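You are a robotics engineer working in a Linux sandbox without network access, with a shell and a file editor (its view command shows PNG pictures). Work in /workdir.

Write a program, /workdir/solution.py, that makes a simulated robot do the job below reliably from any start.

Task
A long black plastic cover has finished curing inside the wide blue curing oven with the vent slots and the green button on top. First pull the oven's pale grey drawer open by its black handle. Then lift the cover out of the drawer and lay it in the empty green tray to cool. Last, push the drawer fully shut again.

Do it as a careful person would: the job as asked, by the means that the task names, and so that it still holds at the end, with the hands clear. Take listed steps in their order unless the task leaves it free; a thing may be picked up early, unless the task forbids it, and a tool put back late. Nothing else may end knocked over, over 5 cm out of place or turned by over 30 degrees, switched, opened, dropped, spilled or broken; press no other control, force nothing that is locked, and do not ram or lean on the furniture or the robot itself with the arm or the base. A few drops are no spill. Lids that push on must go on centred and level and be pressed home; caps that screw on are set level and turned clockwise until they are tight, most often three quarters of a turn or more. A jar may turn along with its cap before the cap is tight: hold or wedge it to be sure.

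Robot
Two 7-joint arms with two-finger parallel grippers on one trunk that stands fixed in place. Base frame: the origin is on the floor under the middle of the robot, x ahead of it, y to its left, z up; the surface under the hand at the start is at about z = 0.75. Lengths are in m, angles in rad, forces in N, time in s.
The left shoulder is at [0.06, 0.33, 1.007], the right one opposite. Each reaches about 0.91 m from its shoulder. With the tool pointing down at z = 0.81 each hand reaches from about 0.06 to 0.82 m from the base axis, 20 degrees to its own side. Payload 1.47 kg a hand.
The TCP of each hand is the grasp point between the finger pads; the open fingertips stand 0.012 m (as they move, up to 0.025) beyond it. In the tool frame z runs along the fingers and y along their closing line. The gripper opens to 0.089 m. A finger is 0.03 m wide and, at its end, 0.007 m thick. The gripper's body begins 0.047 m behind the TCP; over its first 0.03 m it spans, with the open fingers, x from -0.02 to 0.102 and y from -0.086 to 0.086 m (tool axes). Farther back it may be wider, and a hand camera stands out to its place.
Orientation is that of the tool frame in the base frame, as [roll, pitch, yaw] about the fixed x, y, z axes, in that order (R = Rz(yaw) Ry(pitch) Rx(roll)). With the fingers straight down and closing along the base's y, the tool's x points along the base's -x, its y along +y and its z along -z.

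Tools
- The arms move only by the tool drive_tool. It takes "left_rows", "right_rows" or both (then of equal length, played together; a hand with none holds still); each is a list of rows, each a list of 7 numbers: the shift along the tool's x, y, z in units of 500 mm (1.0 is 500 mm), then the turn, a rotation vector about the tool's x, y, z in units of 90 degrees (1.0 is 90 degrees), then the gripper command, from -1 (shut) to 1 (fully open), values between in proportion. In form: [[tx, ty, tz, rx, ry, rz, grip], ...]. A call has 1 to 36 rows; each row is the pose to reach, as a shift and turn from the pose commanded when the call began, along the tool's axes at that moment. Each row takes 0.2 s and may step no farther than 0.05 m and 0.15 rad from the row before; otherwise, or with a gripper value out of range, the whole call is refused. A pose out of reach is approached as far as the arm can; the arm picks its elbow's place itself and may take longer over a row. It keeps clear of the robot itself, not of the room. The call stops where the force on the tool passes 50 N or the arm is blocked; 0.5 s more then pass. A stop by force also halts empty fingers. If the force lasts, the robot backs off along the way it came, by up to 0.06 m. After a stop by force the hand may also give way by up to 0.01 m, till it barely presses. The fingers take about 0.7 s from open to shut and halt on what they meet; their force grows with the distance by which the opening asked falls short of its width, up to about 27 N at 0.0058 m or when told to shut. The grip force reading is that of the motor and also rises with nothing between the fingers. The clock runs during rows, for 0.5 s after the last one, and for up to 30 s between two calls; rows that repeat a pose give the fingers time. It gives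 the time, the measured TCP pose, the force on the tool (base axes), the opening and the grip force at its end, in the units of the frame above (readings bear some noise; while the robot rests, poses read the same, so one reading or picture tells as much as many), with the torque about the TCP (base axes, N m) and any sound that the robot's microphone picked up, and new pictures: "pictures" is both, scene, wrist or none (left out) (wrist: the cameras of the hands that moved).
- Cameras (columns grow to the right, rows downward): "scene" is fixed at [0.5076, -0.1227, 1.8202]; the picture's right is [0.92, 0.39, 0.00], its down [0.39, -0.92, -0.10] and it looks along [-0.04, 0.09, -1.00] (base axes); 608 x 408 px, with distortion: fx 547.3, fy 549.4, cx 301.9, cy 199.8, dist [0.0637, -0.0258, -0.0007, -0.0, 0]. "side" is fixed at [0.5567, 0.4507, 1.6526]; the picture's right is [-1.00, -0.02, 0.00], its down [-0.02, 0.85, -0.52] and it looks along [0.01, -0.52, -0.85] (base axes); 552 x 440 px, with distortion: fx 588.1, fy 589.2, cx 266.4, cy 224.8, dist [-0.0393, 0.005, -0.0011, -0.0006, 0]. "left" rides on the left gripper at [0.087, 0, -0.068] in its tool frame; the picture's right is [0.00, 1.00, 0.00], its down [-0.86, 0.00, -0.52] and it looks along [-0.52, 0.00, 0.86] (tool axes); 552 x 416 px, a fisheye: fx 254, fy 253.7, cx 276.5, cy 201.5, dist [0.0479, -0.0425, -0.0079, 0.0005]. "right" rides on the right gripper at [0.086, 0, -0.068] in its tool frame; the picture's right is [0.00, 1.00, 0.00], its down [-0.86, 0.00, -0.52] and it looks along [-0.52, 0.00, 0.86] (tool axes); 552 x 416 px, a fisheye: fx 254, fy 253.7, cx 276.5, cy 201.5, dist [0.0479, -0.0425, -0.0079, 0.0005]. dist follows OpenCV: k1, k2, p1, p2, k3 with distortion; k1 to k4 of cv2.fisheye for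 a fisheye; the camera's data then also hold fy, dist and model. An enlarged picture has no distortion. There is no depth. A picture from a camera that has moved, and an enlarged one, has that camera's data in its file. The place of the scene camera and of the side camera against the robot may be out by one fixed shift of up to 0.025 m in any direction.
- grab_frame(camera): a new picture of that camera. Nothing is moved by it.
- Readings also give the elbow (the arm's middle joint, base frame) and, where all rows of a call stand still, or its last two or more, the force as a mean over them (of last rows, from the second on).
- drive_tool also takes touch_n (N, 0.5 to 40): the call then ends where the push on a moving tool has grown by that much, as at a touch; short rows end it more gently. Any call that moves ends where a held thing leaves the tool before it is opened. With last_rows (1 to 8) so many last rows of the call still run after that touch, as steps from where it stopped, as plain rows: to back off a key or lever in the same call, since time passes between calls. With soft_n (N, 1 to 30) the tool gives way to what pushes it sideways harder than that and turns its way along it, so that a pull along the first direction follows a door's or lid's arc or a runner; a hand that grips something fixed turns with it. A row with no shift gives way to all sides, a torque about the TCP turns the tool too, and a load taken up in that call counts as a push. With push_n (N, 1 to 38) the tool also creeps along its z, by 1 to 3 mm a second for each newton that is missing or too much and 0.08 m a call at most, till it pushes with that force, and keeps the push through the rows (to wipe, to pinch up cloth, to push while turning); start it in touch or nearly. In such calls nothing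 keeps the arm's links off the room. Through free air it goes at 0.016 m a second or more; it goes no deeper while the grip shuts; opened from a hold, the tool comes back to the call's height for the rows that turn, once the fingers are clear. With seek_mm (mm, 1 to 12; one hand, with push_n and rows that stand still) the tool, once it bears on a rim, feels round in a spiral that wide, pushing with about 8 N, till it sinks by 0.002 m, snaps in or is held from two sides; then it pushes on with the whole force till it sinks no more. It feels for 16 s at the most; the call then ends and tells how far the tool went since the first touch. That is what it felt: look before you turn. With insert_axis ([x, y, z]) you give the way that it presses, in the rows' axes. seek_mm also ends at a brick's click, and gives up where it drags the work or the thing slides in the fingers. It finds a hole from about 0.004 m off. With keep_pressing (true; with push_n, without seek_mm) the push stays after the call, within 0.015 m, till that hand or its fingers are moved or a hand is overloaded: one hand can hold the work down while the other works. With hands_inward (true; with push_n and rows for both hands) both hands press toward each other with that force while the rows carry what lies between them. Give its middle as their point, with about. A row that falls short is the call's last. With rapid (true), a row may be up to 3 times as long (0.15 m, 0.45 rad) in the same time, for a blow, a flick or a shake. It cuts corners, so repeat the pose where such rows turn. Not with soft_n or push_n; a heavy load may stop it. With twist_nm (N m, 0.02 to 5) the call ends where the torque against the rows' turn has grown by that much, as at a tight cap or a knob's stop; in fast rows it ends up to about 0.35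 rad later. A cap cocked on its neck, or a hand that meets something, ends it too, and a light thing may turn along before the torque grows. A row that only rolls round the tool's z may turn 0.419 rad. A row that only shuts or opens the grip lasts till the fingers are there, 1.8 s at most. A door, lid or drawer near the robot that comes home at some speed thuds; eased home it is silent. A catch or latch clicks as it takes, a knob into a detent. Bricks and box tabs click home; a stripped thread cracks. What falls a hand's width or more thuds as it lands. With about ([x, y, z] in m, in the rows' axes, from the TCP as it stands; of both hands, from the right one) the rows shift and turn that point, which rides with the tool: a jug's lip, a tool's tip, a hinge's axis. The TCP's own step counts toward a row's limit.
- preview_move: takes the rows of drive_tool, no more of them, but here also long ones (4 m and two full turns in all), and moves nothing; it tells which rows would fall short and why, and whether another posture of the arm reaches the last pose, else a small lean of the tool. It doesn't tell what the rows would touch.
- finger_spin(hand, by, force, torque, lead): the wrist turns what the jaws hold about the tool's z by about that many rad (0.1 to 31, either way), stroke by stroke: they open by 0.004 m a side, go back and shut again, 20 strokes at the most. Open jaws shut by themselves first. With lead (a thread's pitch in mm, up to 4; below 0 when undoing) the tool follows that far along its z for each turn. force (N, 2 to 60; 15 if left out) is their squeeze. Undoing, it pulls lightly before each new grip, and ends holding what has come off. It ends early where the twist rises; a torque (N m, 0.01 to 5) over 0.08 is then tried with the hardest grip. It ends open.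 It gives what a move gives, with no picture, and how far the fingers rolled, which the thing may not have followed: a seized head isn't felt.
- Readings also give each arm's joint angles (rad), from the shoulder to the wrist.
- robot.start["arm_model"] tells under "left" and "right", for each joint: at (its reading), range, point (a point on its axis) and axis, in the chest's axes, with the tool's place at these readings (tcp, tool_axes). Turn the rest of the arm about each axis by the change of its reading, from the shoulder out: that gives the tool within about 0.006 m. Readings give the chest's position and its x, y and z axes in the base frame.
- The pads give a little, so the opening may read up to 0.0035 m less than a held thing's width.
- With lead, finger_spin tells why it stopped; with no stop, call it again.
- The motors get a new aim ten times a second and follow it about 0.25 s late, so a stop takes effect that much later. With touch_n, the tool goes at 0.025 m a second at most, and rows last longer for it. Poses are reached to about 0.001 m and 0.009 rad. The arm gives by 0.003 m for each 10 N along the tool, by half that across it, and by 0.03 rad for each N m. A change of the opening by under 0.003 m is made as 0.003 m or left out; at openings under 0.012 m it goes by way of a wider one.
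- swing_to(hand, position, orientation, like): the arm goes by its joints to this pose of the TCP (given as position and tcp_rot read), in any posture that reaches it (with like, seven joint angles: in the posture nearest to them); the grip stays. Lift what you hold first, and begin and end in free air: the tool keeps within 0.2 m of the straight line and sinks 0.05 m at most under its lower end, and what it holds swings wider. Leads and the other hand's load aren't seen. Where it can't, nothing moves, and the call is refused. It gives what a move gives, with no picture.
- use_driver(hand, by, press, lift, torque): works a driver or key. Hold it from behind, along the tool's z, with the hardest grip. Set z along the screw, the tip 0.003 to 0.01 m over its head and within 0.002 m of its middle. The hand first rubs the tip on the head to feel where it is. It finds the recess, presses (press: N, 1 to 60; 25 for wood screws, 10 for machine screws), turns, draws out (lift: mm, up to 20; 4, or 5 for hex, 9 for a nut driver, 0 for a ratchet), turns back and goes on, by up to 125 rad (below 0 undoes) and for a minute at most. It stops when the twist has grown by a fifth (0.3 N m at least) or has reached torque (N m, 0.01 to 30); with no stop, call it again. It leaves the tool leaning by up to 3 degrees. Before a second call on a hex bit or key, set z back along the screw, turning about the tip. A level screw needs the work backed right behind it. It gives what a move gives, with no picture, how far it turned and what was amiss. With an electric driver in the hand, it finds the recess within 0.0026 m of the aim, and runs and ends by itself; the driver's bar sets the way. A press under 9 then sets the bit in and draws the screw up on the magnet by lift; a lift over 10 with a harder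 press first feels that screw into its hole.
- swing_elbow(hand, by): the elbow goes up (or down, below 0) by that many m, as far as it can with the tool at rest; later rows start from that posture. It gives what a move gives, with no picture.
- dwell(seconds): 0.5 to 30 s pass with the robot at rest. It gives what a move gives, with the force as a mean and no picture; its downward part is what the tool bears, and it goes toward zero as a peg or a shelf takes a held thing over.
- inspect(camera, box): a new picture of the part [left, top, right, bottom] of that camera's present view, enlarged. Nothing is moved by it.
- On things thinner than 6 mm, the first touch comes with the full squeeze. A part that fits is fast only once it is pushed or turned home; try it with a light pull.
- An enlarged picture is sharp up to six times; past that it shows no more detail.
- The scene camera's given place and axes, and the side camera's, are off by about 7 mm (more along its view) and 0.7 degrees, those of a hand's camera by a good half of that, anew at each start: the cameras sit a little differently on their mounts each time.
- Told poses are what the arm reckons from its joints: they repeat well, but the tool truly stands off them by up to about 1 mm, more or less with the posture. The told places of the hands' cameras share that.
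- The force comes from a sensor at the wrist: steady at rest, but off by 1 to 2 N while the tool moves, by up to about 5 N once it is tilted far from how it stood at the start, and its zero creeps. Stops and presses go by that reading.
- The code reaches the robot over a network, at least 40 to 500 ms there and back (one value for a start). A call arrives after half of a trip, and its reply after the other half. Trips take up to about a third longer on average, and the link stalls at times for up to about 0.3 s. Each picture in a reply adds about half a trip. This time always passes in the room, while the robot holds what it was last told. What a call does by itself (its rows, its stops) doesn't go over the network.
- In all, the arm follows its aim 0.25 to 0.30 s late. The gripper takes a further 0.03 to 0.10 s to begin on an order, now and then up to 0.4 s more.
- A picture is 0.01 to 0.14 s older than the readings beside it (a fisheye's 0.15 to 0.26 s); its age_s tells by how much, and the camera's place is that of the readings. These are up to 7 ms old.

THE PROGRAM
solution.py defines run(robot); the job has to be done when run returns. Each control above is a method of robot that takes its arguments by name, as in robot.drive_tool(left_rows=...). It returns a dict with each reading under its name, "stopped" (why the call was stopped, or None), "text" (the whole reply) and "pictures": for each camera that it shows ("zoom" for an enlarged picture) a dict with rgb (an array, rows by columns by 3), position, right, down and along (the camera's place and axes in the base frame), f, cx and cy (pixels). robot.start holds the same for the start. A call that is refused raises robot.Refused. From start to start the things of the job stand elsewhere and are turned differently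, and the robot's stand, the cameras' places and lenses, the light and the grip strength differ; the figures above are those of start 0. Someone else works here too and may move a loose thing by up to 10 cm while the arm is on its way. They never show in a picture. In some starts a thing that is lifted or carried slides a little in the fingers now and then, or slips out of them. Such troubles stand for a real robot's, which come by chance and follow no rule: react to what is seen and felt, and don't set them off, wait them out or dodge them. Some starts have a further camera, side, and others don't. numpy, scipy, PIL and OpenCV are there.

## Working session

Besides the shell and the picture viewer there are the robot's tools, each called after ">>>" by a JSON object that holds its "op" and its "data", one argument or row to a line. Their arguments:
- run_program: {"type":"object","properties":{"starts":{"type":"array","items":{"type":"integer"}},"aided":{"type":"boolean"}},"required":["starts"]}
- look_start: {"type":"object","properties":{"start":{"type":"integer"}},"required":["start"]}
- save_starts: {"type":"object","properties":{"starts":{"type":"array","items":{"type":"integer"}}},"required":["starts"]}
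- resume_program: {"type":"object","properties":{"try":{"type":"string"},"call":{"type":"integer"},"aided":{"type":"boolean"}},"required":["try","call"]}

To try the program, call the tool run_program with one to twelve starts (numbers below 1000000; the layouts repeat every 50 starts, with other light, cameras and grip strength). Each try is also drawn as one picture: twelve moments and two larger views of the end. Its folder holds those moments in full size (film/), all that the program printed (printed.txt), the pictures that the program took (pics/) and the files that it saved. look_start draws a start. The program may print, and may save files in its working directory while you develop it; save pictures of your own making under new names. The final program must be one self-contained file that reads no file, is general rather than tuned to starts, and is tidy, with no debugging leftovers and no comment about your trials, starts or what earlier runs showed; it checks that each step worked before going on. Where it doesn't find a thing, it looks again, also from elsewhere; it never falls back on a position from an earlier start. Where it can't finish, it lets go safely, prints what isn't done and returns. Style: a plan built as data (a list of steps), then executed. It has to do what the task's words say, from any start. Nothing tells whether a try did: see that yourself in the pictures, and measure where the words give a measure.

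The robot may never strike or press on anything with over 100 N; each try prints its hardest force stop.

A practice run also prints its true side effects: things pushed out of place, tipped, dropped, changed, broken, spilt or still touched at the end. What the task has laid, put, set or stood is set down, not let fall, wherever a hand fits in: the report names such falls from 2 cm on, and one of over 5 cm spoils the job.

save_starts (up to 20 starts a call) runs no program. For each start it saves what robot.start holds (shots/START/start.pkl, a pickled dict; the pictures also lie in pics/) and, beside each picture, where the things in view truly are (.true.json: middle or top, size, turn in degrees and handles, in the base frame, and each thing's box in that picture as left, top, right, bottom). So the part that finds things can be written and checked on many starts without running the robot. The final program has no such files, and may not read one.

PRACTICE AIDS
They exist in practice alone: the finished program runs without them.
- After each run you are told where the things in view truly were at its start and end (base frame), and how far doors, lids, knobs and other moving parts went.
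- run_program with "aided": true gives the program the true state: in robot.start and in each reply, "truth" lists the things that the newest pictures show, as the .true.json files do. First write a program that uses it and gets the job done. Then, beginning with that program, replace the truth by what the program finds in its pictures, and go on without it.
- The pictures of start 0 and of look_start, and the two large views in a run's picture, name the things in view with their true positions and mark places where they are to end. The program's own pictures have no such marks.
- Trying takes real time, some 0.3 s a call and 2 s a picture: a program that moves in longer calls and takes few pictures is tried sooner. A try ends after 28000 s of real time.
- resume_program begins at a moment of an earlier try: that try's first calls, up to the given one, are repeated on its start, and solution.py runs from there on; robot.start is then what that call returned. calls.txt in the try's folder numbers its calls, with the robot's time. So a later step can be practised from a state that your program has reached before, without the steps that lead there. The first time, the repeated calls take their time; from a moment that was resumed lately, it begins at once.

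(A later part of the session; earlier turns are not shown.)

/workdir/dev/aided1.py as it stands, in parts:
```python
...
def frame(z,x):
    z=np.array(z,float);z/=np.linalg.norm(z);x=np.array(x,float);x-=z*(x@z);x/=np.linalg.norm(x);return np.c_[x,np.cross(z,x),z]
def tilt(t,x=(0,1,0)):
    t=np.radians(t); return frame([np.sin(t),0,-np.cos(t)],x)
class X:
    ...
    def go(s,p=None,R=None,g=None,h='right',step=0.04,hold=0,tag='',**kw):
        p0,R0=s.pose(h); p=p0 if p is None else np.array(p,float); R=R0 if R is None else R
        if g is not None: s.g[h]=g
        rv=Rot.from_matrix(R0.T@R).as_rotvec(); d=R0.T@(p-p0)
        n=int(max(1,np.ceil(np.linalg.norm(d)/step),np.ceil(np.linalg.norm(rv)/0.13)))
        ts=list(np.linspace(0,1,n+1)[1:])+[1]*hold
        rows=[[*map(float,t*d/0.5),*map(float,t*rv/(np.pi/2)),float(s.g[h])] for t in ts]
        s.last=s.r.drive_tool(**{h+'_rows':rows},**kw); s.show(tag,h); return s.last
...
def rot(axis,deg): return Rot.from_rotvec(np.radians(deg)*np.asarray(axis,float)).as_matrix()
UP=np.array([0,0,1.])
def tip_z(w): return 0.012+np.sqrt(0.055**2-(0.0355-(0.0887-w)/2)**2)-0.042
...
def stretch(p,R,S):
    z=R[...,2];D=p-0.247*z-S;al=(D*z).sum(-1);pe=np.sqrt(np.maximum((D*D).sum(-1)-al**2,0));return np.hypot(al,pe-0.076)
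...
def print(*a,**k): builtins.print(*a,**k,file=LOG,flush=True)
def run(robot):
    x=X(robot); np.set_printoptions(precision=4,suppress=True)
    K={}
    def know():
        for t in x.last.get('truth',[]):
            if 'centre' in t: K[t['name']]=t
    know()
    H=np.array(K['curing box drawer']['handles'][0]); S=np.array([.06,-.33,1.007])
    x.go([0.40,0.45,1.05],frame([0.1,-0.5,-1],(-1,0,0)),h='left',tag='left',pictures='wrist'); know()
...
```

View /workdir/dev/a.png

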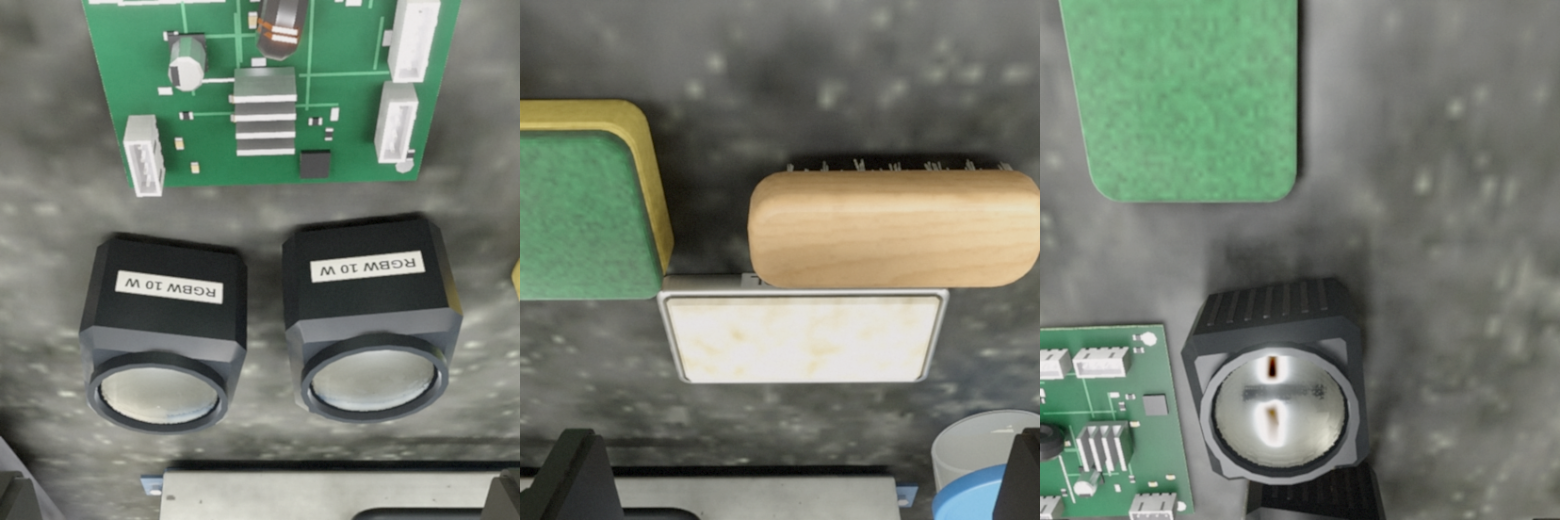

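```bash
cd /workdir; python3 - <<'EOF'
src=open('dev/aided1.py').read()
head=src[:src.index('def run(robot):')]
body='''
def G(w): return w/0.0887*2-1
def run(robot):
    x=X(robot); np.set_printoptions(precision=4,suppress=True)
    K={}; LAMPS=[]
    def know():
        for t in x.last.get('truth',[]):
            if 'centre' in t: K[t['name']]=t
    def near(name,p):
        c=[t for t in x.last.get('truth',[]) if t['name']==name and 'centre' in t]
        return min(c,key=lambda t:np.linalg.norm(np.array(t['centre'][:2])-p[:2])) if c else None
    know()
    x.go([0.40,0.45,1.05],frame([0.1,-0.5,-1],(-1,0,0)),h='left',tag='left',hold=1,pictures='wrist'); know()
    x.go([0.58,-0.07,1.02],tilt(15,(-1,0,0)),tag='survey',hold=2,pictures='wrist'); know()
    H=np.array(K['curing box drawer']['handles'][0]); S=np.array([.06,-.33,1.007]); H0=H*[1,1,0]
    x.go([H[0]-0.09,H[1],0.92],tilt(25,(-1,0,0)),tag='front',hold=2,pictures='wrist')
    Rt=frame([0,np.sin(.35),-np.cos(.35)],(0,1,0))
    for i,(dx,dy) in enumerate([(-.14,-.2),(-.36,-.22),(-.30,-.06),(-.30,.10),(-.15,.0)]):
        x.go(H0+[dx,dy,0.98],Rt,tag='top%d'%i,hold=2,pictures='wrist'); know()
        if i==0: LAMPS=[t for t in x.last['truth'] if t['name']=='lamp head' and t['centre'][1]<H[1]]
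    LAMPS.sort(key=lambda t:t['centre'][1])
    pad=K['alcohol pad']; g=pad['centre'][0]-H[0]+.177
    def shift(name,src,dst,yaw,yaw2,a,low,w,lift,tag):
        def pose(c,yaw):
            e=np.array([-np.sin(yaw),np.cos(yaw),0]); n=np.cross(e,UP); R=rot(n,a)@np.c_[e,n,-UP]
            tip=np.array([0,0,tip_z(w)]); p=np.array([c[0],c[1],low+.015*abs(np.sin(np.radians(a)))])-R@tip
            return p,R
        p,R=pose(src,yaw); q,R2=pose(dst,yaw2)
        x.go(np.r_[x.pose()[0][:2],0.9],tag=tag+'raise')
        x.go(p+[0,0,.09],R,g=G(w+.02),tag=tag+'over',hold=2,pictures='wrist'); print(near(name,p))
        x.go(p+[0,0,.035],R,tag=tag+'near',step=.02)
        x.go(p,R,tag=tag+'down',step=.005,touch_n=5)
        x.go(g=-1,tag=tag+'grip',hold=1)
        x.go(p+[0,0,lift],R,tag=tag+'lift',step=.012,pictures='wrist'); print(near(name,p))
        x.go(q+[0,0,lift],R2,tag=tag+'carry',step=.025)
        x.go(q+[0,0,.015],R2,tag=tag+'low',step=.015)
        x.go(q-[0,0,.006],R2,tag=tag+'set',step=.004,touch_n=4)
        x.go(g=G(w+.012),tag=tag+'rel',hold=1)
        x.go(q+[0,0,.09],R2,tag=tag+'up',step=.02,hold=1,pictures='wrist'); print(near(name,q))
    jobs=[]
    for i,t in enumerate(LAMPS):
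        yaw=np.radians(t['yaw']+90)
        jobs.append(('lamp head',np.array(t['centre']),H0+[-.33+.09*i,-.215,0],yaw,0,0,.775,.056,.045,'l%d'%i))
    jobs.append(('alcohol pad',np.array(pad['centre']),H0+[-.44,-.27,0],0,0,30,.753,.06,.075,'pad'))
    for j in jobs: shift(*j)
    for t in (35,40,45,50):
        R=tilt(t)
        if stretch(H-0.009*R[:,2],R,S)<0.635: break
    x.go(H-0.10*R[:,2],R,g=G(.028),tag='pre',hold=2,pictures='wrist')
    x.go(H-0.04*R[:,2],R,tag='near')
    x.go(H-0.013*R[:,2],R,tag='at',touch_n=8)
    x.go(g=-1,tag='shut',hold=3,soft_n=4)
    p,_=x.pose()
    x.go(p-[0.19,0,0],R,tag='pull',step=0.006,touch_n=14)
    print('pulled',p-x.pose()[0]); d=(p-x.pose()[0])[0]
    x.go(g=G(.022),tag='open',hold=1)
    p,_=x.pose()
    x.go(p-0.07*R[:,2],R,tag='back')
    x.go([H[0]-0.10,H[1]-0.08,0.96],frame([0.15,0.35,-1],(0,1,0)),g=1,tag='look',hold=2,pictures='wrist'); know()
    x.go([H[0]-0.11,H[1]+0.04,0.94],frame([0.25,0.25,-1],(0,1,0)),g=1,tag='look2',hold=2,pictures='wrist'); know()
    R=tilt(45); P=H0+[.035-d,0,.819]-R[:,2]*.025-[.005,0,0]
    x.go(P+[-.02,0,.05],R,g=-1,tag='pre2',hold=2)
    x.go(P+[-.012,0,0],R,tag='near2',step=.015)
    x.go(P+[d+0.012,0,0],R,tag='push',step=0.006,touch_n=12); print('expected',P+[d,0,0])
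    p,_=x.pose()
    x.go(p+[-.05,0,.07],R,tag='back2',hold=2,g=1,pictures='wrist'); know(); print(K['curing box drawer'])
    for n,src,dst,y1,y2,a,low,w,lift,tag in jobs[::-1]: shift(n,dst,src,y2,y1,a,low,w,lift,'b'+tag)
    x.go([0.55,-0.2,1.02],tilt(15,(-1,0,0)),g=1,tag='end',hold=1,pictures='wrist')
'''
open('dev/aided2.py','w').write(head+body); open('solution.py','w').write(head+body)
EOF
cat > dev/log.py <<'EOF'
import re,sys
L=open(sys.argv[1]+'/log.txt').read()
pat=sys.argv[2] if len(sys.argv)>2 else '.'
for m in re.finditer(r"(\w+) t ([\d.]+) p (\[.*?\]) rot (\[.*?\]) F (\[.*?\]) w ([\d.-]+) ([\d.-]+) q \[.*?\] STOP (.*)\n(.*)",L):
    tag=m.group(1); rest=m.group(9)
    if re.search(pat,tag) or (m.group(8)!='None' and 'changed by' not in m.group(8)):
        t=re.search(r"'centre': (\[.*?\]).*'yaw': ([\d.-]+), 'tilt': (\d+)",rest)
        print(' ',tag,m.group(2),m.group(3),m.group(5),m.group(6),m.group(8)[:70] if m.group(8)!='None' else '',t.groups() if t else (rest.strip()[:100] if ' t ' not in rest[:25] else ''))
EOF
```

```text
(no output)
```

>>> {"op": "run_program", "data": {
  "starts": [21,15,23],
  "aided": true
}}

```text
start 21: the program ran to its end; ended at 192 s after 88 calls; force stops 0; side effects: alcohol dish was pushed out of place; esd brush was pushed out of place; yoke was dragged, not carried; picture: runs/008_start21/film.png
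truly, at the start (base frame, m): curing box drawer middle [0.838, -0.02, 0.784], slid to 0.0 (shut 0.0, open 0.17); black yoke cover middle [0.927, -0.062, 0.78], turned -98.0 degrees; green pass tray top [0.405, 0.15, 0.754], turned 0.0 degrees; driver board middle [0.437, -0.14, 0.762], turned -88.0 degrees; lamp head middle [0.625, -0.175, 0.778], turned -100.0 degrees; lamp head middle [0.615, -0.1, 0.778], turned -82.0 degrees; green pass tray middle [0.405, 0.15, 0.765], turned 0.0 degrees; sponge middle [0.59, 0.005, 0.765]; board brush middle [0.595, 0.13, 0.767], turned -90.0 degrees; white-dot hub bearing middle [0.64, 0.315, 0.775], slid to 0.0 (shut 0.0, open 0.007); white-dot spindle hub middle [0.64, 0.315, 0.761], turned -90.0 degrees; white spacer middle [0.678, 0.262, 0.768], turned -90.0 degrees; alcohol pad middle [0.661, 0.1, 0.757], turned -90.0 degrees; curing box start button middle [0.84, -0.14, 0.88], slid to -0.0 (shut 0.0, open 0.004); yellow-dot hub bearing middle [0.645, 0.375, 0.775], slid to 0.0 (shut 0.0, open 0.007); yellow-dot spindle hub middle [0.645, 0.375, 0.761], turned -90.0 degrees
truly, at the end (base frame, m): curing box drawer middle [0.838, -0.02, 0.784], slid to -0.0 (shut 0.0, open 0.17); green pass tray top [0.405, 0.15, 0.754], turned 0.0 degrees; lamp head middle [0.625, -0.175, 0.778], turned -100.0 degrees; lamp head middle [0.615, -0.1, 0.778], turned -82.0 degrees; driver board middle [0.437, -0.14, 0.762], turned -88.0 degrees; lamp head middle [0.525, 0.545, 0.778], turned -84.0 degrees; sponge middle [0.559, -0.003, 0.765]; curing box start button middle [0.84, -0.14, 0.88], slid to -0.0 (shut 0.0, open 0.004); lamp head middle [0.52, 0.615, 0.778], turned -84.0 degrees; lamp head middle [0.615, 0.535, 0.778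], turned -87.0 degrees; red-dot hub bearing middle [0.64, 0.435, 0.775], slid to 0.0 (shut 0.0, open 0.007); yellow-dot hub bearing middle [0.645, 0.375, 0.775], slid to 0.0 (shut 0.0, open 0.007); red-dot spindle hub middle [0.64, 0.435, 0.761], turned -90.0 degrees; lamp head middle [0.61, 0.61, 0.778], turned -101.0 degrees; yellow-dot spindle hub middle [0.645, 0.375, 0.761], turned -90.0 degrees; white-dot hub bearing middle [0.64, 0.315, 0.775], slid to 0.0 (shut 0.0, open 0.007)
truly, parts that move: curing box drawer slides from 0 (shut) to 170 (open) mm: 0 at the start, 0 to 170 on the way, -0 at the end; white-dot hub bearing slides from 0 (shut) to 7 (open) mm: 0 at the start, 0 to 0 on the way, 0 at the end; curing box start button slides from 0 (shut) to 4 (open) mm: -0 at the start, -0 to -0 on the way, -0 at the end; yellow-dot hub bearing slides from 0 (shut) to 7 (open) mm: 0 at the start, 0 to 0 on the way, 0 at the end; red-dot hub bearing slides from 0 (shut) to 7 (open) mm: 0 at the start, 0 to 0 on the way, 0 at the end; press ram slides from 0 (shut) to 50 (open) mm: 0 at the start, 0 to 0 on the way, 0 at the end

start 15: the program ran to its end; ended at 182 s after 88 calls; force stops 0; side effects: esd brush tipped; esd brush was pushed out of place; head was pushed out of place; yoke was dragged, not carried; picture: runs/008_start15/film.png
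truly, at the start (base frame, m): curing box drawer middle [0.838, -0.12, 0.784], slid to 0.0 (shut 0.0, open 0.17); black yoke cover middle [0.898, -0.116, 0.78], turned -87.0 degrees; green pass tray top [0.32, 0.015, 0.754], turned 0.0 degrees; board brush middle [0.51, -0.005, 0.767], turned -90.0 degrees; lamp head middle [0.54, -0.31, 0.778], turned -100.0 degrees; lamp head middle [0.53, -0.235, 0.778], turned -82.0 degrees; white-dot hub bearing middle [0.64, 0.215, 0.775], slid to 0.0 (shut 0.0, open 0.007); alcohol pad middle [0.576, -0.035, 0.757], turned -90.0 degrees; white-dot spindle hub middle [0.64, 0.215, 0.761], turned -90.0 degrees; white spacer middle [0.678, 0.162, 0.768], turned -90.0 degrees; green pass tray middle [0.32, 0.015, 0.765], turned 0.0 degrees; yellow-dot hub bearing middle [0.645, 0.275, 0.775], slid to 0.0 (shut 0.0, open 0.007); driver board middle [0.352, -0.275, 0.762], turned -88.0 degrees; sponge middle [0.505, -0.13, 0.765]; white spacer middle [0.699, 0.199, 0.768], turned -90.0 degrees; yellow-dot spindle hub middle [0.645, 0.275, 0.761], turned -90.0 degrees
truly, at the end (base frame, m): curing box drawer middle [0.838, -0.12, 0.784], slid to -0.0 (shut 0.0, open 0.17); black yoke cover middle [0.9, -0.116, 0.78], turned -87.0 degrees; green pass tray top [0.32, 0.015, 0.754], turned 0.0 degrees; lamp head middle [0.463, -0.257, 0.786], turned -62.0 degrees; sponge middle [0.505, -0.13, 0.765]; lamp head middle [0.543, -0.352, 0.778], turned -90.0 degrees; lamp head middle [0.525, 0.445, 0.778], turned -84.0 degrees; lamp head middle [0.52, 0.515, 0.778], turned -84.0 degrees; alcohol pad middle [0.576, -0.035, 0.757], turned -90.0 degrees; board brush middle [0.52, -0.005, 0.771], turned -100.0 degrees; curing box start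 button middle [0.84, -0.24, 0.88], slid to -0.0 (shut 0.0, open 0.004); motor pinion middle [0.518, 0.625, 0.782], turned to -0.0 degrees (shut 0.0, open 360.0); lamp head middle [0.615, 0.435, 0.778], turned -87.0 degrees; lamp head middle [0.61, 0.51, 0.778], turned -101.0 degrees; stepper motor middle [0.528, 0.622, 0.765], turned -104.0 degrees; driver board middle [0.322, -0.279, 0.762], turned -88.0 degrees
truly, parts that move: curing box drawer slides from 0 (shut) to 170 (open) mm: 0 at the start, 0 to 170 on the way, -0 at the end; white-dot hub bearing slides from 0 (shut) to 7 (open) mm: 0 at the start, 0 to 0 on the way, 0 at the end; yellow-dot hub bearing slides from 0 (shut) to 7 (open) mm: 0 at the start, 0 to 0 on the way, 0 at the end; motor pinion turns from 0 (shut) to 360 (open) degrees: -0 at the start, -0 to -0 on the way, -0 at the end; motor pinion turns from 0 (shut) to 360 (open) degrees: -0 at the start, -0 to -0 on the way, -0 at the end; red-dot hub bearing slides from 0 (shut) to 7 (open) mm: 0 at the start, 0 to 0 on the way, 0 at the end; curing box start button slides from 0 (shut) to 4 (open) mm: -0 at the start, -0 to -0 on the way, -0 at the end; motor pinion turns from 0 (shut) to 360 (open) degrees: -0 at the start, -0 to -0 on the way, -0 at the end

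start 23: the program ran to its end; ended at 175 s after 88 calls; force stops 0; side effects: alcohol dish was pushed out of place; yoke was dragged, not carried; picture: runs/008_start23/film.png
truly, at the start (base frame, m): curing box drawer middle [0.938, -0.12, 0.784], slid to 0.0 (shut 0.0, open 0.17); black yoke cover middle [0.947, -0.126, 0.78], turned -92.0 degrees; green pass tray top [0.464, 0.05, 0.754], turned 0.0 degrees; green pass tray middle [0.464, 0.05, 0.765], turned 0.0 degrees; driver board middle [0.496, -0.24, 0.762], turned -88.0 degrees; board brush middle [0.654, 0.03, 0.767], turned -90.0 degrees; lamp head middle [0.684, -0.275, 0.778], turned -100.0 degrees; lamp head middle [0.674, -0.2, 0.778], turned -82.0 degrees; white-dot hub bearing middle [0.74, 0.215, 0.775], slid to 0.0 (shut 0.0, open 0.007); sponge middle [0.649, -0.095, 0.765]; white-dot spindle hub middle [0.74, 0.215, 0.761], turned -90.0 degrees; alcohol pad middle [0.72, 0.0, 0.757], turned -90.0 degrees; yellow-dot hub bearing middle [0.745, 0.275, 0.775], slid to 0.0 (shut 0.0, open 0.007); yellow-dot spindle hub middle [0.745, 0.275, 0.761], turned -90.0 degrees; white spacer middle [0.778, 0.162, 0.768], turned -90.0 degrees; lamp head middle [0.625, 0.445, 0.778], turned -84.0 degrees
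truly, at the end (base frame, m): curing box drawer middle [0.938, -0.12, 0.784], slid to -0.0 (shut 0.0, open 0.17); black yoke cover middle [0.95, -0.126, 0.78], turned -92.0 degrees; green pass tray top [0.464, 0.05, 0.754], turned 0.0 degrees; lamp head middle [0.674, -0.201, 0.778], turned -82.0 degrees; driver board middle [0.496, -0.24, 0.762], turned -88.0 degrees; sponge middle [0.627, -0.104, 0.765]; lamp head middle [0.684, -0.276, 0.778], turned -100.0 degrees; alcohol pad middle [0.657, 0.002, 0.757], turned -102.0 degrees; board brush middle [0.619, 0.039, 0.767], turned -102.0 degrees; lamp head middle [0.625, 0.445, 0.778], turned -84.0 degrees; lamp head middle [0.62, 0.515, 0.778], turned -84.0 degrees; green pass tray middle [0.464, 0.05, 0.765], turned 0.0 degrees; motor pinion middle [0.618, 0.625, 0.782], turned to -0.0 degrees (shut 0.0, open 360.0); stepper motor middle [0.628, 0.622, 0.765], turned -104.0 degrees; lamp head middle [0.715, 0.435, 0.778], turned -87.0 degrees; curing box start button middle [0.94, -0.24, 0.88], slid to -0.0 (shut 0.0, open 0.004)
truly, parts that move: curing box drawer slides from 0 (shut) to 170 (open) mm: 0 at the start, 0 to 170 on the way, -0 at the end; white-dot hub bearing slides from 0 (shut) to 7 (open) mm: 0 at the start, 0 to 0 on the way, 0 at the end; yellow-dot hub bearing slides from 0 (shut) to 7 (open) mm: 0 at the start, 0 to 0 on the way, 0 at the end; motor pinion turns from 0 (shut) to 360 (open) degrees: -0 at the start, -0 to -0 on the way, -0 at the end; motor pinion turns from 0 (shut) to 360 (open) degrees: -0 at the start, -0 to -0 on the way, -0 at the end; motor pinion turns from 0 (shut) to 360 (open) degrees: -0 at the start, -0 to -0 on the way, -0 at the end; curing box start button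 slides from 0 (shut) to 4 (open) mm: -0 at the start, -0 to -0 on the way, -0 at the end; press ram slides from 0 (shut) to 50 (open) mm: 0 at the start, 0 to 0 on the way, 0 at the end
```

```bash
cd /workdir; for s in 21 23; do echo == $s; python3 dev/log.py runs/008_start$s '^(pad(down|grip|lift|set)|l0(grip|lift|set|up)|push|pull)'; done;  echo == 15; python3 dev/log.py runs/008_start15 '^(pad(down|grip|lift|set)|l.(down|grip|lift|set|up))'; grep -o "expected.*" runs/008_start*/log.txt
```

```text
== 21
  l0grip 28.4 [0.6251, -0.1753, 0.7967] [-0.5, -0.1, 2.4] 0.056  
  l0set 35.9 [0.4234, -0.2351, 0.7967] [0.2, -0.2, 0.6] 0.056 stopped in row 6 (right hand): the force on the tool changed by as muc 
  l0up 39.2 [0.4233, -0.2341, 0.8869] [0.0, 0.1, -0.1] 0.0684  ('[0.423, -0.235, 0.778]', '-90.0', '0')
  padgrip 67.7 [0.661, 0.09, 0.7932] [-0.6, -0.2, 1.0] 0.0  
  padset 78.6 [0.3134, -0.3009, 0.7789] [0.1, 0.0, 0.6] 0.0 stopped in row 6 (right hand): the force on the tool changed by as muc 
  pull 99.9 [0.5765, -0.0203, 0.8134] [1.4, -1.6, 0.9] 0.012 stopped in row 31 (right hand): the force on the tool changed by as mu pulled [ 0.1695 -0.0002  0.    ]
  push 119.7 [0.7675, -0.0203, 0.8365] [-1.7, -0.6, 0.7] 0.0 stopped in row 33 (right hand): the force on the tool changed by as mu ['heard: click']expected [ 0.7653 -0.02    0.8367]
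== 23
  l0grip 27.8 [0.6839, -0.2751, 0.797] [-0.5, -0.1, 0.3] 0.056  
  l0set 34.4 [0.5234, -0.3357, 0.7969] [-0.1, -0.2, 0.5] 0.056 stopped in row 6 (right hand): the force on the tool changed by as muc 
  l0up 37.5 [0.5234, -0.3354, 0.8865] [0.0, 0.1, -0.2] 0.0685  ('[0.523, -0.336, 0.778]', '-90.0', '0')
  padgrip 63.8 [0.7198, -0.0109, 0.7924] [-0.5, 0.2, 0.8] 0.0  
  padset 73.0 [0.4135, -0.4011, 0.7788] [-0.2, 0.0, 0.5] 0.0 stopped in row 6 (right hand): the force on the tool changed by as muc 
  pull 92.6 [0.6771, -0.1199, 0.8132] [4.1, -0.7, 1.2] 0.0122 stopped in row 31 (right hand): the force on the tool changed by as mu pulled [ 0.1685 -0.0001  0.0001]
  push 110.8 [0.8675, -0.1192, 0.8383] [-2.3, 0.2, 2.1] 0.0 stopped in row 33 (right hand): the force on the tool changed by as mu ['heard: click']expected [ 0.8653 -0.12    0.8367]
== 15
  l0grip 29.9 [0.5404, -0.3089, 0.7975] [-0.5, -0.4, 0.4] 0.056  
  l0set 36.7 [0.4234, -0.3345, 0.7903] [0.2, -0.1, 0.1] 0.0  
  l0up 40.4 [0.4224, -0.3358, 0.8876] [0.0, 0.1, 0.2] 0.068  ('[0.543, -0.311, 0.778]', '-103.0', '0')
  l1grip 48.6 [0.53, -0.235, 0.7969] [0.1, -0.3, 0.2] 0.056  
  l1set 55.0 [0.5181, -0.3366, 0.8278] [-1.8, 2.9, 8.3] 0.0572 stopped in row 2 (right hand): the force on the tool changed by as muc 
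  l1up 59.1 [0.5116, -0.3356, 0.8808] [0.2, -0.2, 0.0] 0.0684  ('[0.543, -0.352, 0.778]', '-90.0', '0')
  padgrip 68.5 [0.5754, -0.0452, 0.7924] [0.6, 0.9, 1.6] 0.0  
  padset 78.7 [0.3134, -0.4016, 0.7786] [-0.3, -0.3, 1.4] 0.0 stopped in row 6 (right hand): the force on the tool changed by as muc 
runs/008_start15/log.txt:expected [ 0.7653 -0.12    0.8367]
runs/008_start21/log.txt:expected [ 0.7653 -0.02    0.8367]
runs/008_start23/log.txt:expected [ 0.8653 -0.12    0.8367]
```

```bash
cd /workdir; cat > dev/log.py <<'EOF'
import re,sys
L=open(sys.argv[1]+'/log.txt').read()
pat=sys.argv[2] if len(sys.argv)>2 else '.'
ms=list(re.finditer(r"(\w+) t ([\d.]+) p (\[.*?\]) rot (\[.*?\]) F (\[.*?\]) w ([\d.-]+) ([\d.-]+) q \[.*?\] STOP (.*)\n",L))
for i,m in enumerate(ms):
    tag=m.group(1); rest=L[m.end():ms[i+1].start() if i+1<len(ms) else None]
    if re.search(pat,tag) or (m.group(8)!='None' and 'changed by' not in m.group(8)):
        t=re.search(r"'centre': (\[.*?\]).*'yaw': ([\d.-]+), 'tilt': (\d+)",rest)
        print(' ',tag,m.group(2),m.group(3),m.group(5),m.group(6),m.group(8)[:70] if m.group(8)!='None' else '',t.groups() if t else rest.strip()[:100])
EOF
for s in 21 23; do echo == $s; python3 dev/log.py runs/008_start$s '^(pad(near|down|grip)|l0(lift))'; done;  echo == 15; python3 dev/log.py runs/008_start15 '^(pad(down|grip)|l.(down|grip|lift|carry)|b..lift|bpadlift)'
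python3 - <<'EOF'
import pickle,cv2,numpy as np
L=pickle.load(open('/workdir/runs/008_start21/r_padover.pkl','rb'))['pictures']['right']['rgb']
M=pickle.load(open('/workdir/runs/008_start21/r_l0lift.pkl','rb'))['pictures']['right']['rgb']
im=np.hstack([L,M]); im=cv2.resize((255*(im/255.)**0.6).astype(np.uint8),None,fx=1.5,fy=1.5)
cv2.imwrite('/workdir/dev/a.png',im[...,::-1])
EOF
```

```text
== 21
  l0lift 30.0 [0.6248, -0.1748, 0.8412] [0.1, 0.0, -1.4] 0.056  ('[0.625, -0.175, 0.823]', '-100.0', '1')
  padnear 63.9 [0.6611, 0.0897, 0.8137] [0.0, 0.1, -0.2] 0.0804  
  paddown 66.0 [0.6613, 0.0896, 0.7931] [0.5, 0.2, 0.5] 0.0804 stopped in row 7 (right hand): the force on the tool changed by as muc 
  padgrip 67.7 [0.661, 0.09, 0.7932] [-0.6, -0.2, 1.0] 0.0  
== 23
  l0lift 29.4 [0.6838, -0.2753, 0.8413] [0.2, 0.1, -1.1] 0.056  ('[0.683, -0.276, 0.822]', '-100.0', '0')
  padnear 59.9 [0.72, -0.011, 0.8138] [-0.9, -0.2, -0.1] 0.0803  
  paddown 62.0 [0.7209, -0.0111, 0.7924] [0.0, -0.7, 0.6] 0.0803 stopped in row 8 (right hand): the force on the tool changed by as muc 
  padgrip 63.8 [0.7198, -0.0109, 0.7924] [-0.5, 0.2, 0.8] 0.0  
  padlift 64.7 [0.7196, -0.0113, 0.8015] [0.0, -0.3, -0.2] 0.0 stopped in row 2 (right hand): the held thing left the tool; the comma ('[0.72, 0.0, 0.757]', '-90.0', '0')
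== 15
  l0down 28.0 [0.5403, -0.3089, 0.7971] [0.4, -0.3, 0.1] 0.076  
  l0grip 29.9 [0.5404, -0.3089, 0.7975] [-0.5, -0.4, 0.4] 0.056  
  l0lift 31.6 [0.5395, -0.3103, 0.8403] [0.1, 0.1, -0.2] 0.0 stopped in row 4 (right hand): the held thing left the tool; the comma ('[0.543, -0.311, 0.778]', '-103.0', '0')
  l0carry 33.5 [0.4231, -0.3349, 0.8417] [-0.1, -0.4, 0.3] 0.0  
  l1down 47.1 [0.5304, -0.2349, 0.7972] [0.4, -0.1, 0.4] 0.076  
  l1grip 48.6 [0.53, -0.235, 0.7969] [0.1, -0.3, 0.2] 0.056  
  l1lift 50.1 [0.5297, -0.2349, 0.8416] [0.1, -0.2, -0.9] 0.056  ('[0.53, -0.235, 0.823]', '-82.0', '0')
  l1carry 52.0 [0.5165, -0.3282, 0.8466] [2.1, 10.4, 5.7] 0.056  
  paddown 66.6 [0.5766, -0.0454, 0.7919] [-0.1, -0.6, 1.2] 0.0808 stopped in row 8 (right hand): the force on the tool changed by as muc 
  padgrip 68.5 [0.5754, -0.0452, 0.7924] [0.6, 0.9, 1.6] 0.0  
  bpadlift 132.1 [0.313, -0.4003, 0.8539] [-0.2, -0.1, -0.7] 0.0  None
  bl1lift 152.3 [0.5075, -0.3352, 0.8334] [0.6, -0.1, 3.7] 0.0  ('[0.53, -0.352, 0.786]', '-90.0', '22')
  bl0lift 169.8 [0.4226, -0.3353, 0.8416] [0.6, 0.1, 0.1] 0.0  ('[0.463, -0.257, 0.786]', '-62.0', '15')
```

View /workdir/dev/a.png

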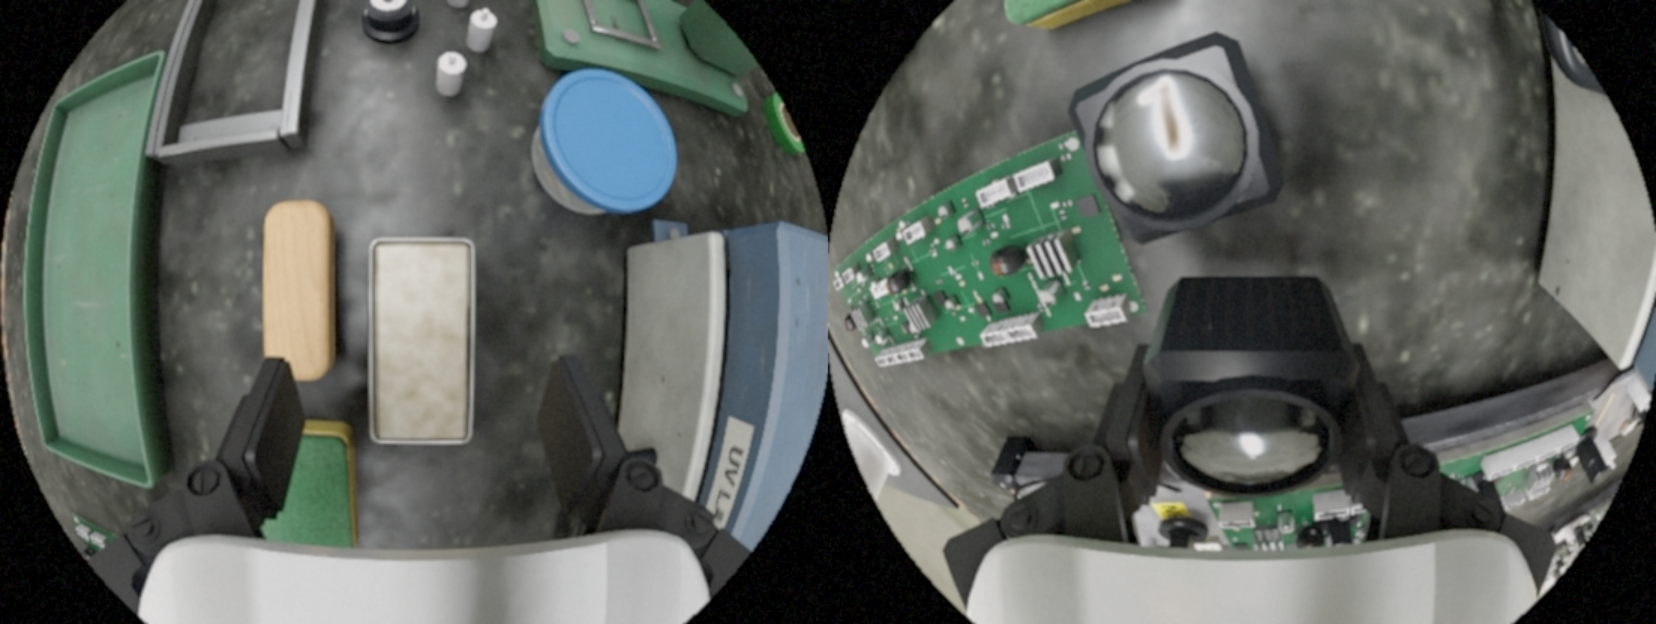

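```bash
cd /workdir; python3 - <<'EOF'
src=open('dev/aided1.py').read()
head=src[:src.index('def run(robot):')]
body='''
def G(w): return w/0.0887*2-1
def run(robot):
    x=X(robot); np.set_printoptions(precision=4,suppress=True)
    def show():
        for t in x.last['truth']:
            if t['name'] in('alcohol pad','board brush','sponge'): print('T',t['name'],t['centre'],t.get('yaw'),t.get('tilt'))
    x.go([0.40,0.45,1.05],frame([0.1,-0.5,-1],(-1,0,0)),h='left',tag='left')
    c=np.array([.661,.1]); e=np.array([0,1.,0]); n=np.array([1.,0,0])
    def pose(dx,s,a,w,low):
        R=rot(n,a)@np.c_[e,n,-UP]
        return np.array([c[0]+dx,c[1]+s,low+.015*abs(np.sin(np.radians(a)))])-R@[0,0,tip_z(w)],R
    w=.08
    for s,a,gaps in((0,25,(.0015,.003,.0045,.006,.0075)),(-.04,25,(.004,.007,))):
      for gap in gaps:
        p,R=pose(.01-gap,s,a,w,.753)
        x.go(p+[0,0,.06],R,g=G(w),tag='over',hold=1)
        x.go(p+[0,0,.03],R,tag='near',hold=1)
        x.go(p,R,tag='down',step=.004,touch_n=4,hold=2); print('RES',s,gap,p,x.pose()[0],x.last['right_ft_force'])
        x.go(p+[0,0,.06],R,tag='up',pictures='wrist'); show()
    p,R=pose(0,0,25,0,.764)
    x.go(p+[0,0,.05],R,g=-1,tag='over',hold=3)
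    x.go(p-[0,0,.004],R,tag='down',step=.004,touch_n=3)
    q=x.pose()[0]
    x.go(q+[.025,0,0],R,tag='drag',step=.004,push_n=6,insert_axis=[float(v) for v in R.T@-UP]) if False else x.go(q+[.025,0,-.0015],R,tag='drag',step=.004)
    x.go(q+[.025,0,.08],R,tag='up',pictures='wrist'); show()
    c[0]+=.025
    p,R=pose(0,0,25,.07,.753)
    x.go(p+[0,0,.06],R,g=G(.08),tag='over',hold=1)
    x.go(p,R,tag='down',step=.004,touch_n=4)
    x.go(g=-1,tag='grip',hold=1)
    x.go(p+[0,0,.06],R,tag='lift',step=.01,hold=3,pictures='wrist'); show()
    x.go(p,R,tag='set',step=.004,touch_n=4)
    x.go(g=G(.07),tag='rel',hold=1)
    x.go(p+[0,0,.1],R,tag='up',pictures='wrist'); show()
'''
open('solution.py','w').write(head+body)
EOF
```

```text
(no output)
```

>>> {"op": "run_program", "data": {
  "starts": [21],
  "aided": true
}}

```text
start 21: the program ran to its end; ended at 74 s after 40 calls; force stops 0; side effects: none; picture: runs/009_start21/film.png
truly, at the start (base frame, m): curing box drawer middle [0.838, -0.02, 0.784], slid to 0.0 (shut 0.0, open 0.17); black yoke cover middle [0.927, -0.062, 0.78], turned -98.0 degrees; green pass tray top [0.405, 0.15, 0.754], turned 0.0 degrees; driver board middle [0.437, -0.14, 0.762], turned -88.0 degrees; lamp head middle [0.625, -0.175, 0.778], turned -100.0 degrees; lamp head middle [0.615, -0.1, 0.778], turned -82.0 degrees; green pass tray middle [0.405, 0.15, 0.765], turned 0.0 degrees; sponge middle [0.59, 0.005, 0.765]; board brush middle [0.595, 0.13, 0.767], turned -90.0 degrees; white-dot hub bearing middle [0.64, 0.315, 0.775], slid to 0.0 (shut 0.0, open 0.007); white-dot spindle hub middle [0.64, 0.315, 0.761], turned -90.0 degrees; white spacer middle [0.678, 0.262, 0.768], turned -90.0 degrees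; alcohol pad middle [0.661, 0.1, 0.757], turned -90.0 degrees; curing box start button middle [0.84, -0.14, 0.88], slid to -0.0 (shut 0.0, open 0.004); yellow-dot hub bearing middle [0.645, 0.375, 0.775], slid to 0.0 (shut 0.0, open 0.007); yellow-dot spindle hub middle [0.645, 0.375, 0.761], turned -90.0 degrees
truly, at the end (base frame, m): curing box drawer middle [0.838, -0.02, 0.784], slid to 0.0 (shut 0.0, open 0.17); black yoke cover middle [0.927, -0.062, 0.78], turned -98.0 degrees; green pass tray top [0.405, 0.15, 0.754], turned 0.0 degrees; alcohol pad middle [0.662, 0.1, 0.757], turned -90.0 degrees; board brush middle [0.592, 0.13, 0.767], turned -94.0 degrees; lid middle [0.765, 0.215, 0.791], turned -90.0 degrees; sponge middle [0.589, 0.003, 0.765]; parts tub middle [0.765, 0.215, 0.771], turned -90.0 degrees; white spacer middle [0.678, 0.262, 0.768], turned -90.0 degrees; lamp head middle [0.615, -0.1, 0.778], turned -82.0 degrees; white spacer middle [0.699, 0.299, 0.768], turned -90.0 degrees; white-dot hub bearing middle [0.64, 0.315, 0.775], slid to 0.0 (shut 0.0, open 0.007); white-dot spindle hub middle [0.64, 0.315, 0.761], turned -90.0 degrees; press ram middle [0.8, 0.33, 0.915], slid to 0.0 (shut 0.0, open 0.05); white spacer middle [0.687, 0.341, 0.768], turned -90.0 degrees; curing box start button middle [0.84, -0.14, 0.88], slid to -0.0 (shut 0.0, open 0.004)
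truly, parts that move: curing box drawer slides from 0 (shut) to 170 (open) mm: 0 at the start, 0 to 0 on the way, 0 at the end; white-dot hub bearing slides from 0 (shut) to 7 (open) mm: 0 at the start, 0 to 0 on the way, 0 at the end; curing box start button slides from 0 (shut) to 4 (open) mm: -0 at the start, -0 to -0 on the way, -0 at the end; yellow-dot hub bearing slides from 0 (shut) to 7 (open) mm: 0 at the start, 0 to 0 on the way, 0 at the end; red-dot hub bearing slides from 0 (shut) to 7 (open) mm: 0 at the start, 0 to 0 on the way, 0 at the end; press ram slides from 0 (shut) to 50 (open) mm: 0 at the start, 0 to 0 on the way, 0 at the end
```

```bash
cd /workdir; grep -oE "(RES|T (alc|board|spo)).*" runs/009_start21/log.txt | awk '/RES/{printf "\n%s ",$0;next}{printf "| %s",$0}'; echo; python3 dev/log.py runs/009_start21 'drag|grip|lift|set'
```

```text
RES 0 0.0015 [0.6695 0.0935 0.7732] [0.6698 0.0931 0.7731] [0.0, 0.0, -0.2] | T alcohol pad [0.661, 0.1, 0.757] -90.0 0| T board brush [0.595, 0.13, 0.767] -90.0 0| T sponge [0.59, 0.005, 0.765] None None
RES 0 0.003 [0.668  0.0935 0.7732] [0.6679 0.0933 0.7726] [0.1, 0.2, -0.1] | T alcohol pad [0.661, 0.1, 0.757] -90.0 0| T board brush [0.595, 0.13, 0.767] -90.0 0| T sponge [0.59, 0.005, 0.765] None None
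RES 0 0.0045 [0.6665 0.0935 0.7732] [0.6659 0.0932 0.7738] [0.2, 0.0, -0.1] | T alcohol pad [0.661, 0.1, 0.757] -90.0 0| T board brush [0.594, 0.13, 0.767] -91.0 0| T sponge [0.59, 0.005, 0.765] None None
RES 0 0.006 [0.665  0.0935 0.7732] [0.6656 0.0942 0.7736] [0.1, 0.1, -0.2] | T alcohol pad [0.661, 0.1, 0.757] -90.0 0| T board brush [0.593, 0.13, 0.767] -92.0 0| T sponge [0.59, 0.005, 0.765] None None
RES 0 0.0075 [0.6635 0.0935 0.7732] [0.6635 0.0934 0.7734] [0.0, 0.1, -0.2] | T alcohol pad [0.661, 0.1, 0.757] -90.0 0| T board brush [0.592, 0.13, 0.767] -94.0 0| T sponge [0.59, 0.005, 0.765] None None
RES -0.04 0.004 [0.667  0.0535 0.7732] [0.6667 0.0543 0.7743] [0.8, 0.6, 0.9] | T alcohol pad [0.661, 0.1, 0.757] -90.0 0| T sponge [0.59, 0.004, 0.765] None None| T board brush [0.592, 0.13, 0.767] -94.0 0
RES -0.04 0.007 [0.664  0.0535 0.7732] [0.6643 0.0543 0.7746] [1.2, 1.0, 2.0] | T alcohol pad [0.661, 0.1, 0.757] -90.0 0| T sponge [0.589, 0.003, 0.765] None None| T board brush [0.592, 0.13, 0.767] -94.0 0| T alcohol pad [0.661, 0.1, 0.757] -90.0 0| T board brush [0.592, 0.13, 0.767] -94.0 0| T sponge [0.589, 0.003, 0.765] None None| T alcohol pad [0.662, 0.1, 0.757] -90.0 0| T board brush [0.592, 0.13, 0.767] -94.0 0| T sponge [0.589, 0.003, 0.765] None None| T alcohol pad [0.662, 0.1, 0.757] -90.0 0| T board brush [0.592, 0.13, 0.767] -94.0 0| T sponge [0.589, 0.003, 0.765] None None
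  drag 58.4 [0.6858, 0.0893, 0.7932] [-2.0, -0.7, 3.5] 0.0  
  grip 66.6 [0.6867, 0.0918, 0.7928] [-3.4, -2.9, 9.7] 0.0  
  lift 67.9 [0.6852, 0.0918, 0.8082] [0.2, -0.1, -0.5] 0.0 stopped in row 3 (right hand): the held thing left the tool; the comma T alcohol pad [0.662, 0.1, 0.757] -90.0 0
T board brush [0.592, 0.13, 0.767] -94.0 0
T sponge [0.589
  set 70.1 [0.6857, 0.0922, 0.793] [-0.2, -0.2, 0.5] 0.0 stopped in row 7 (right hand): the force on the tool changed by as muc 
```

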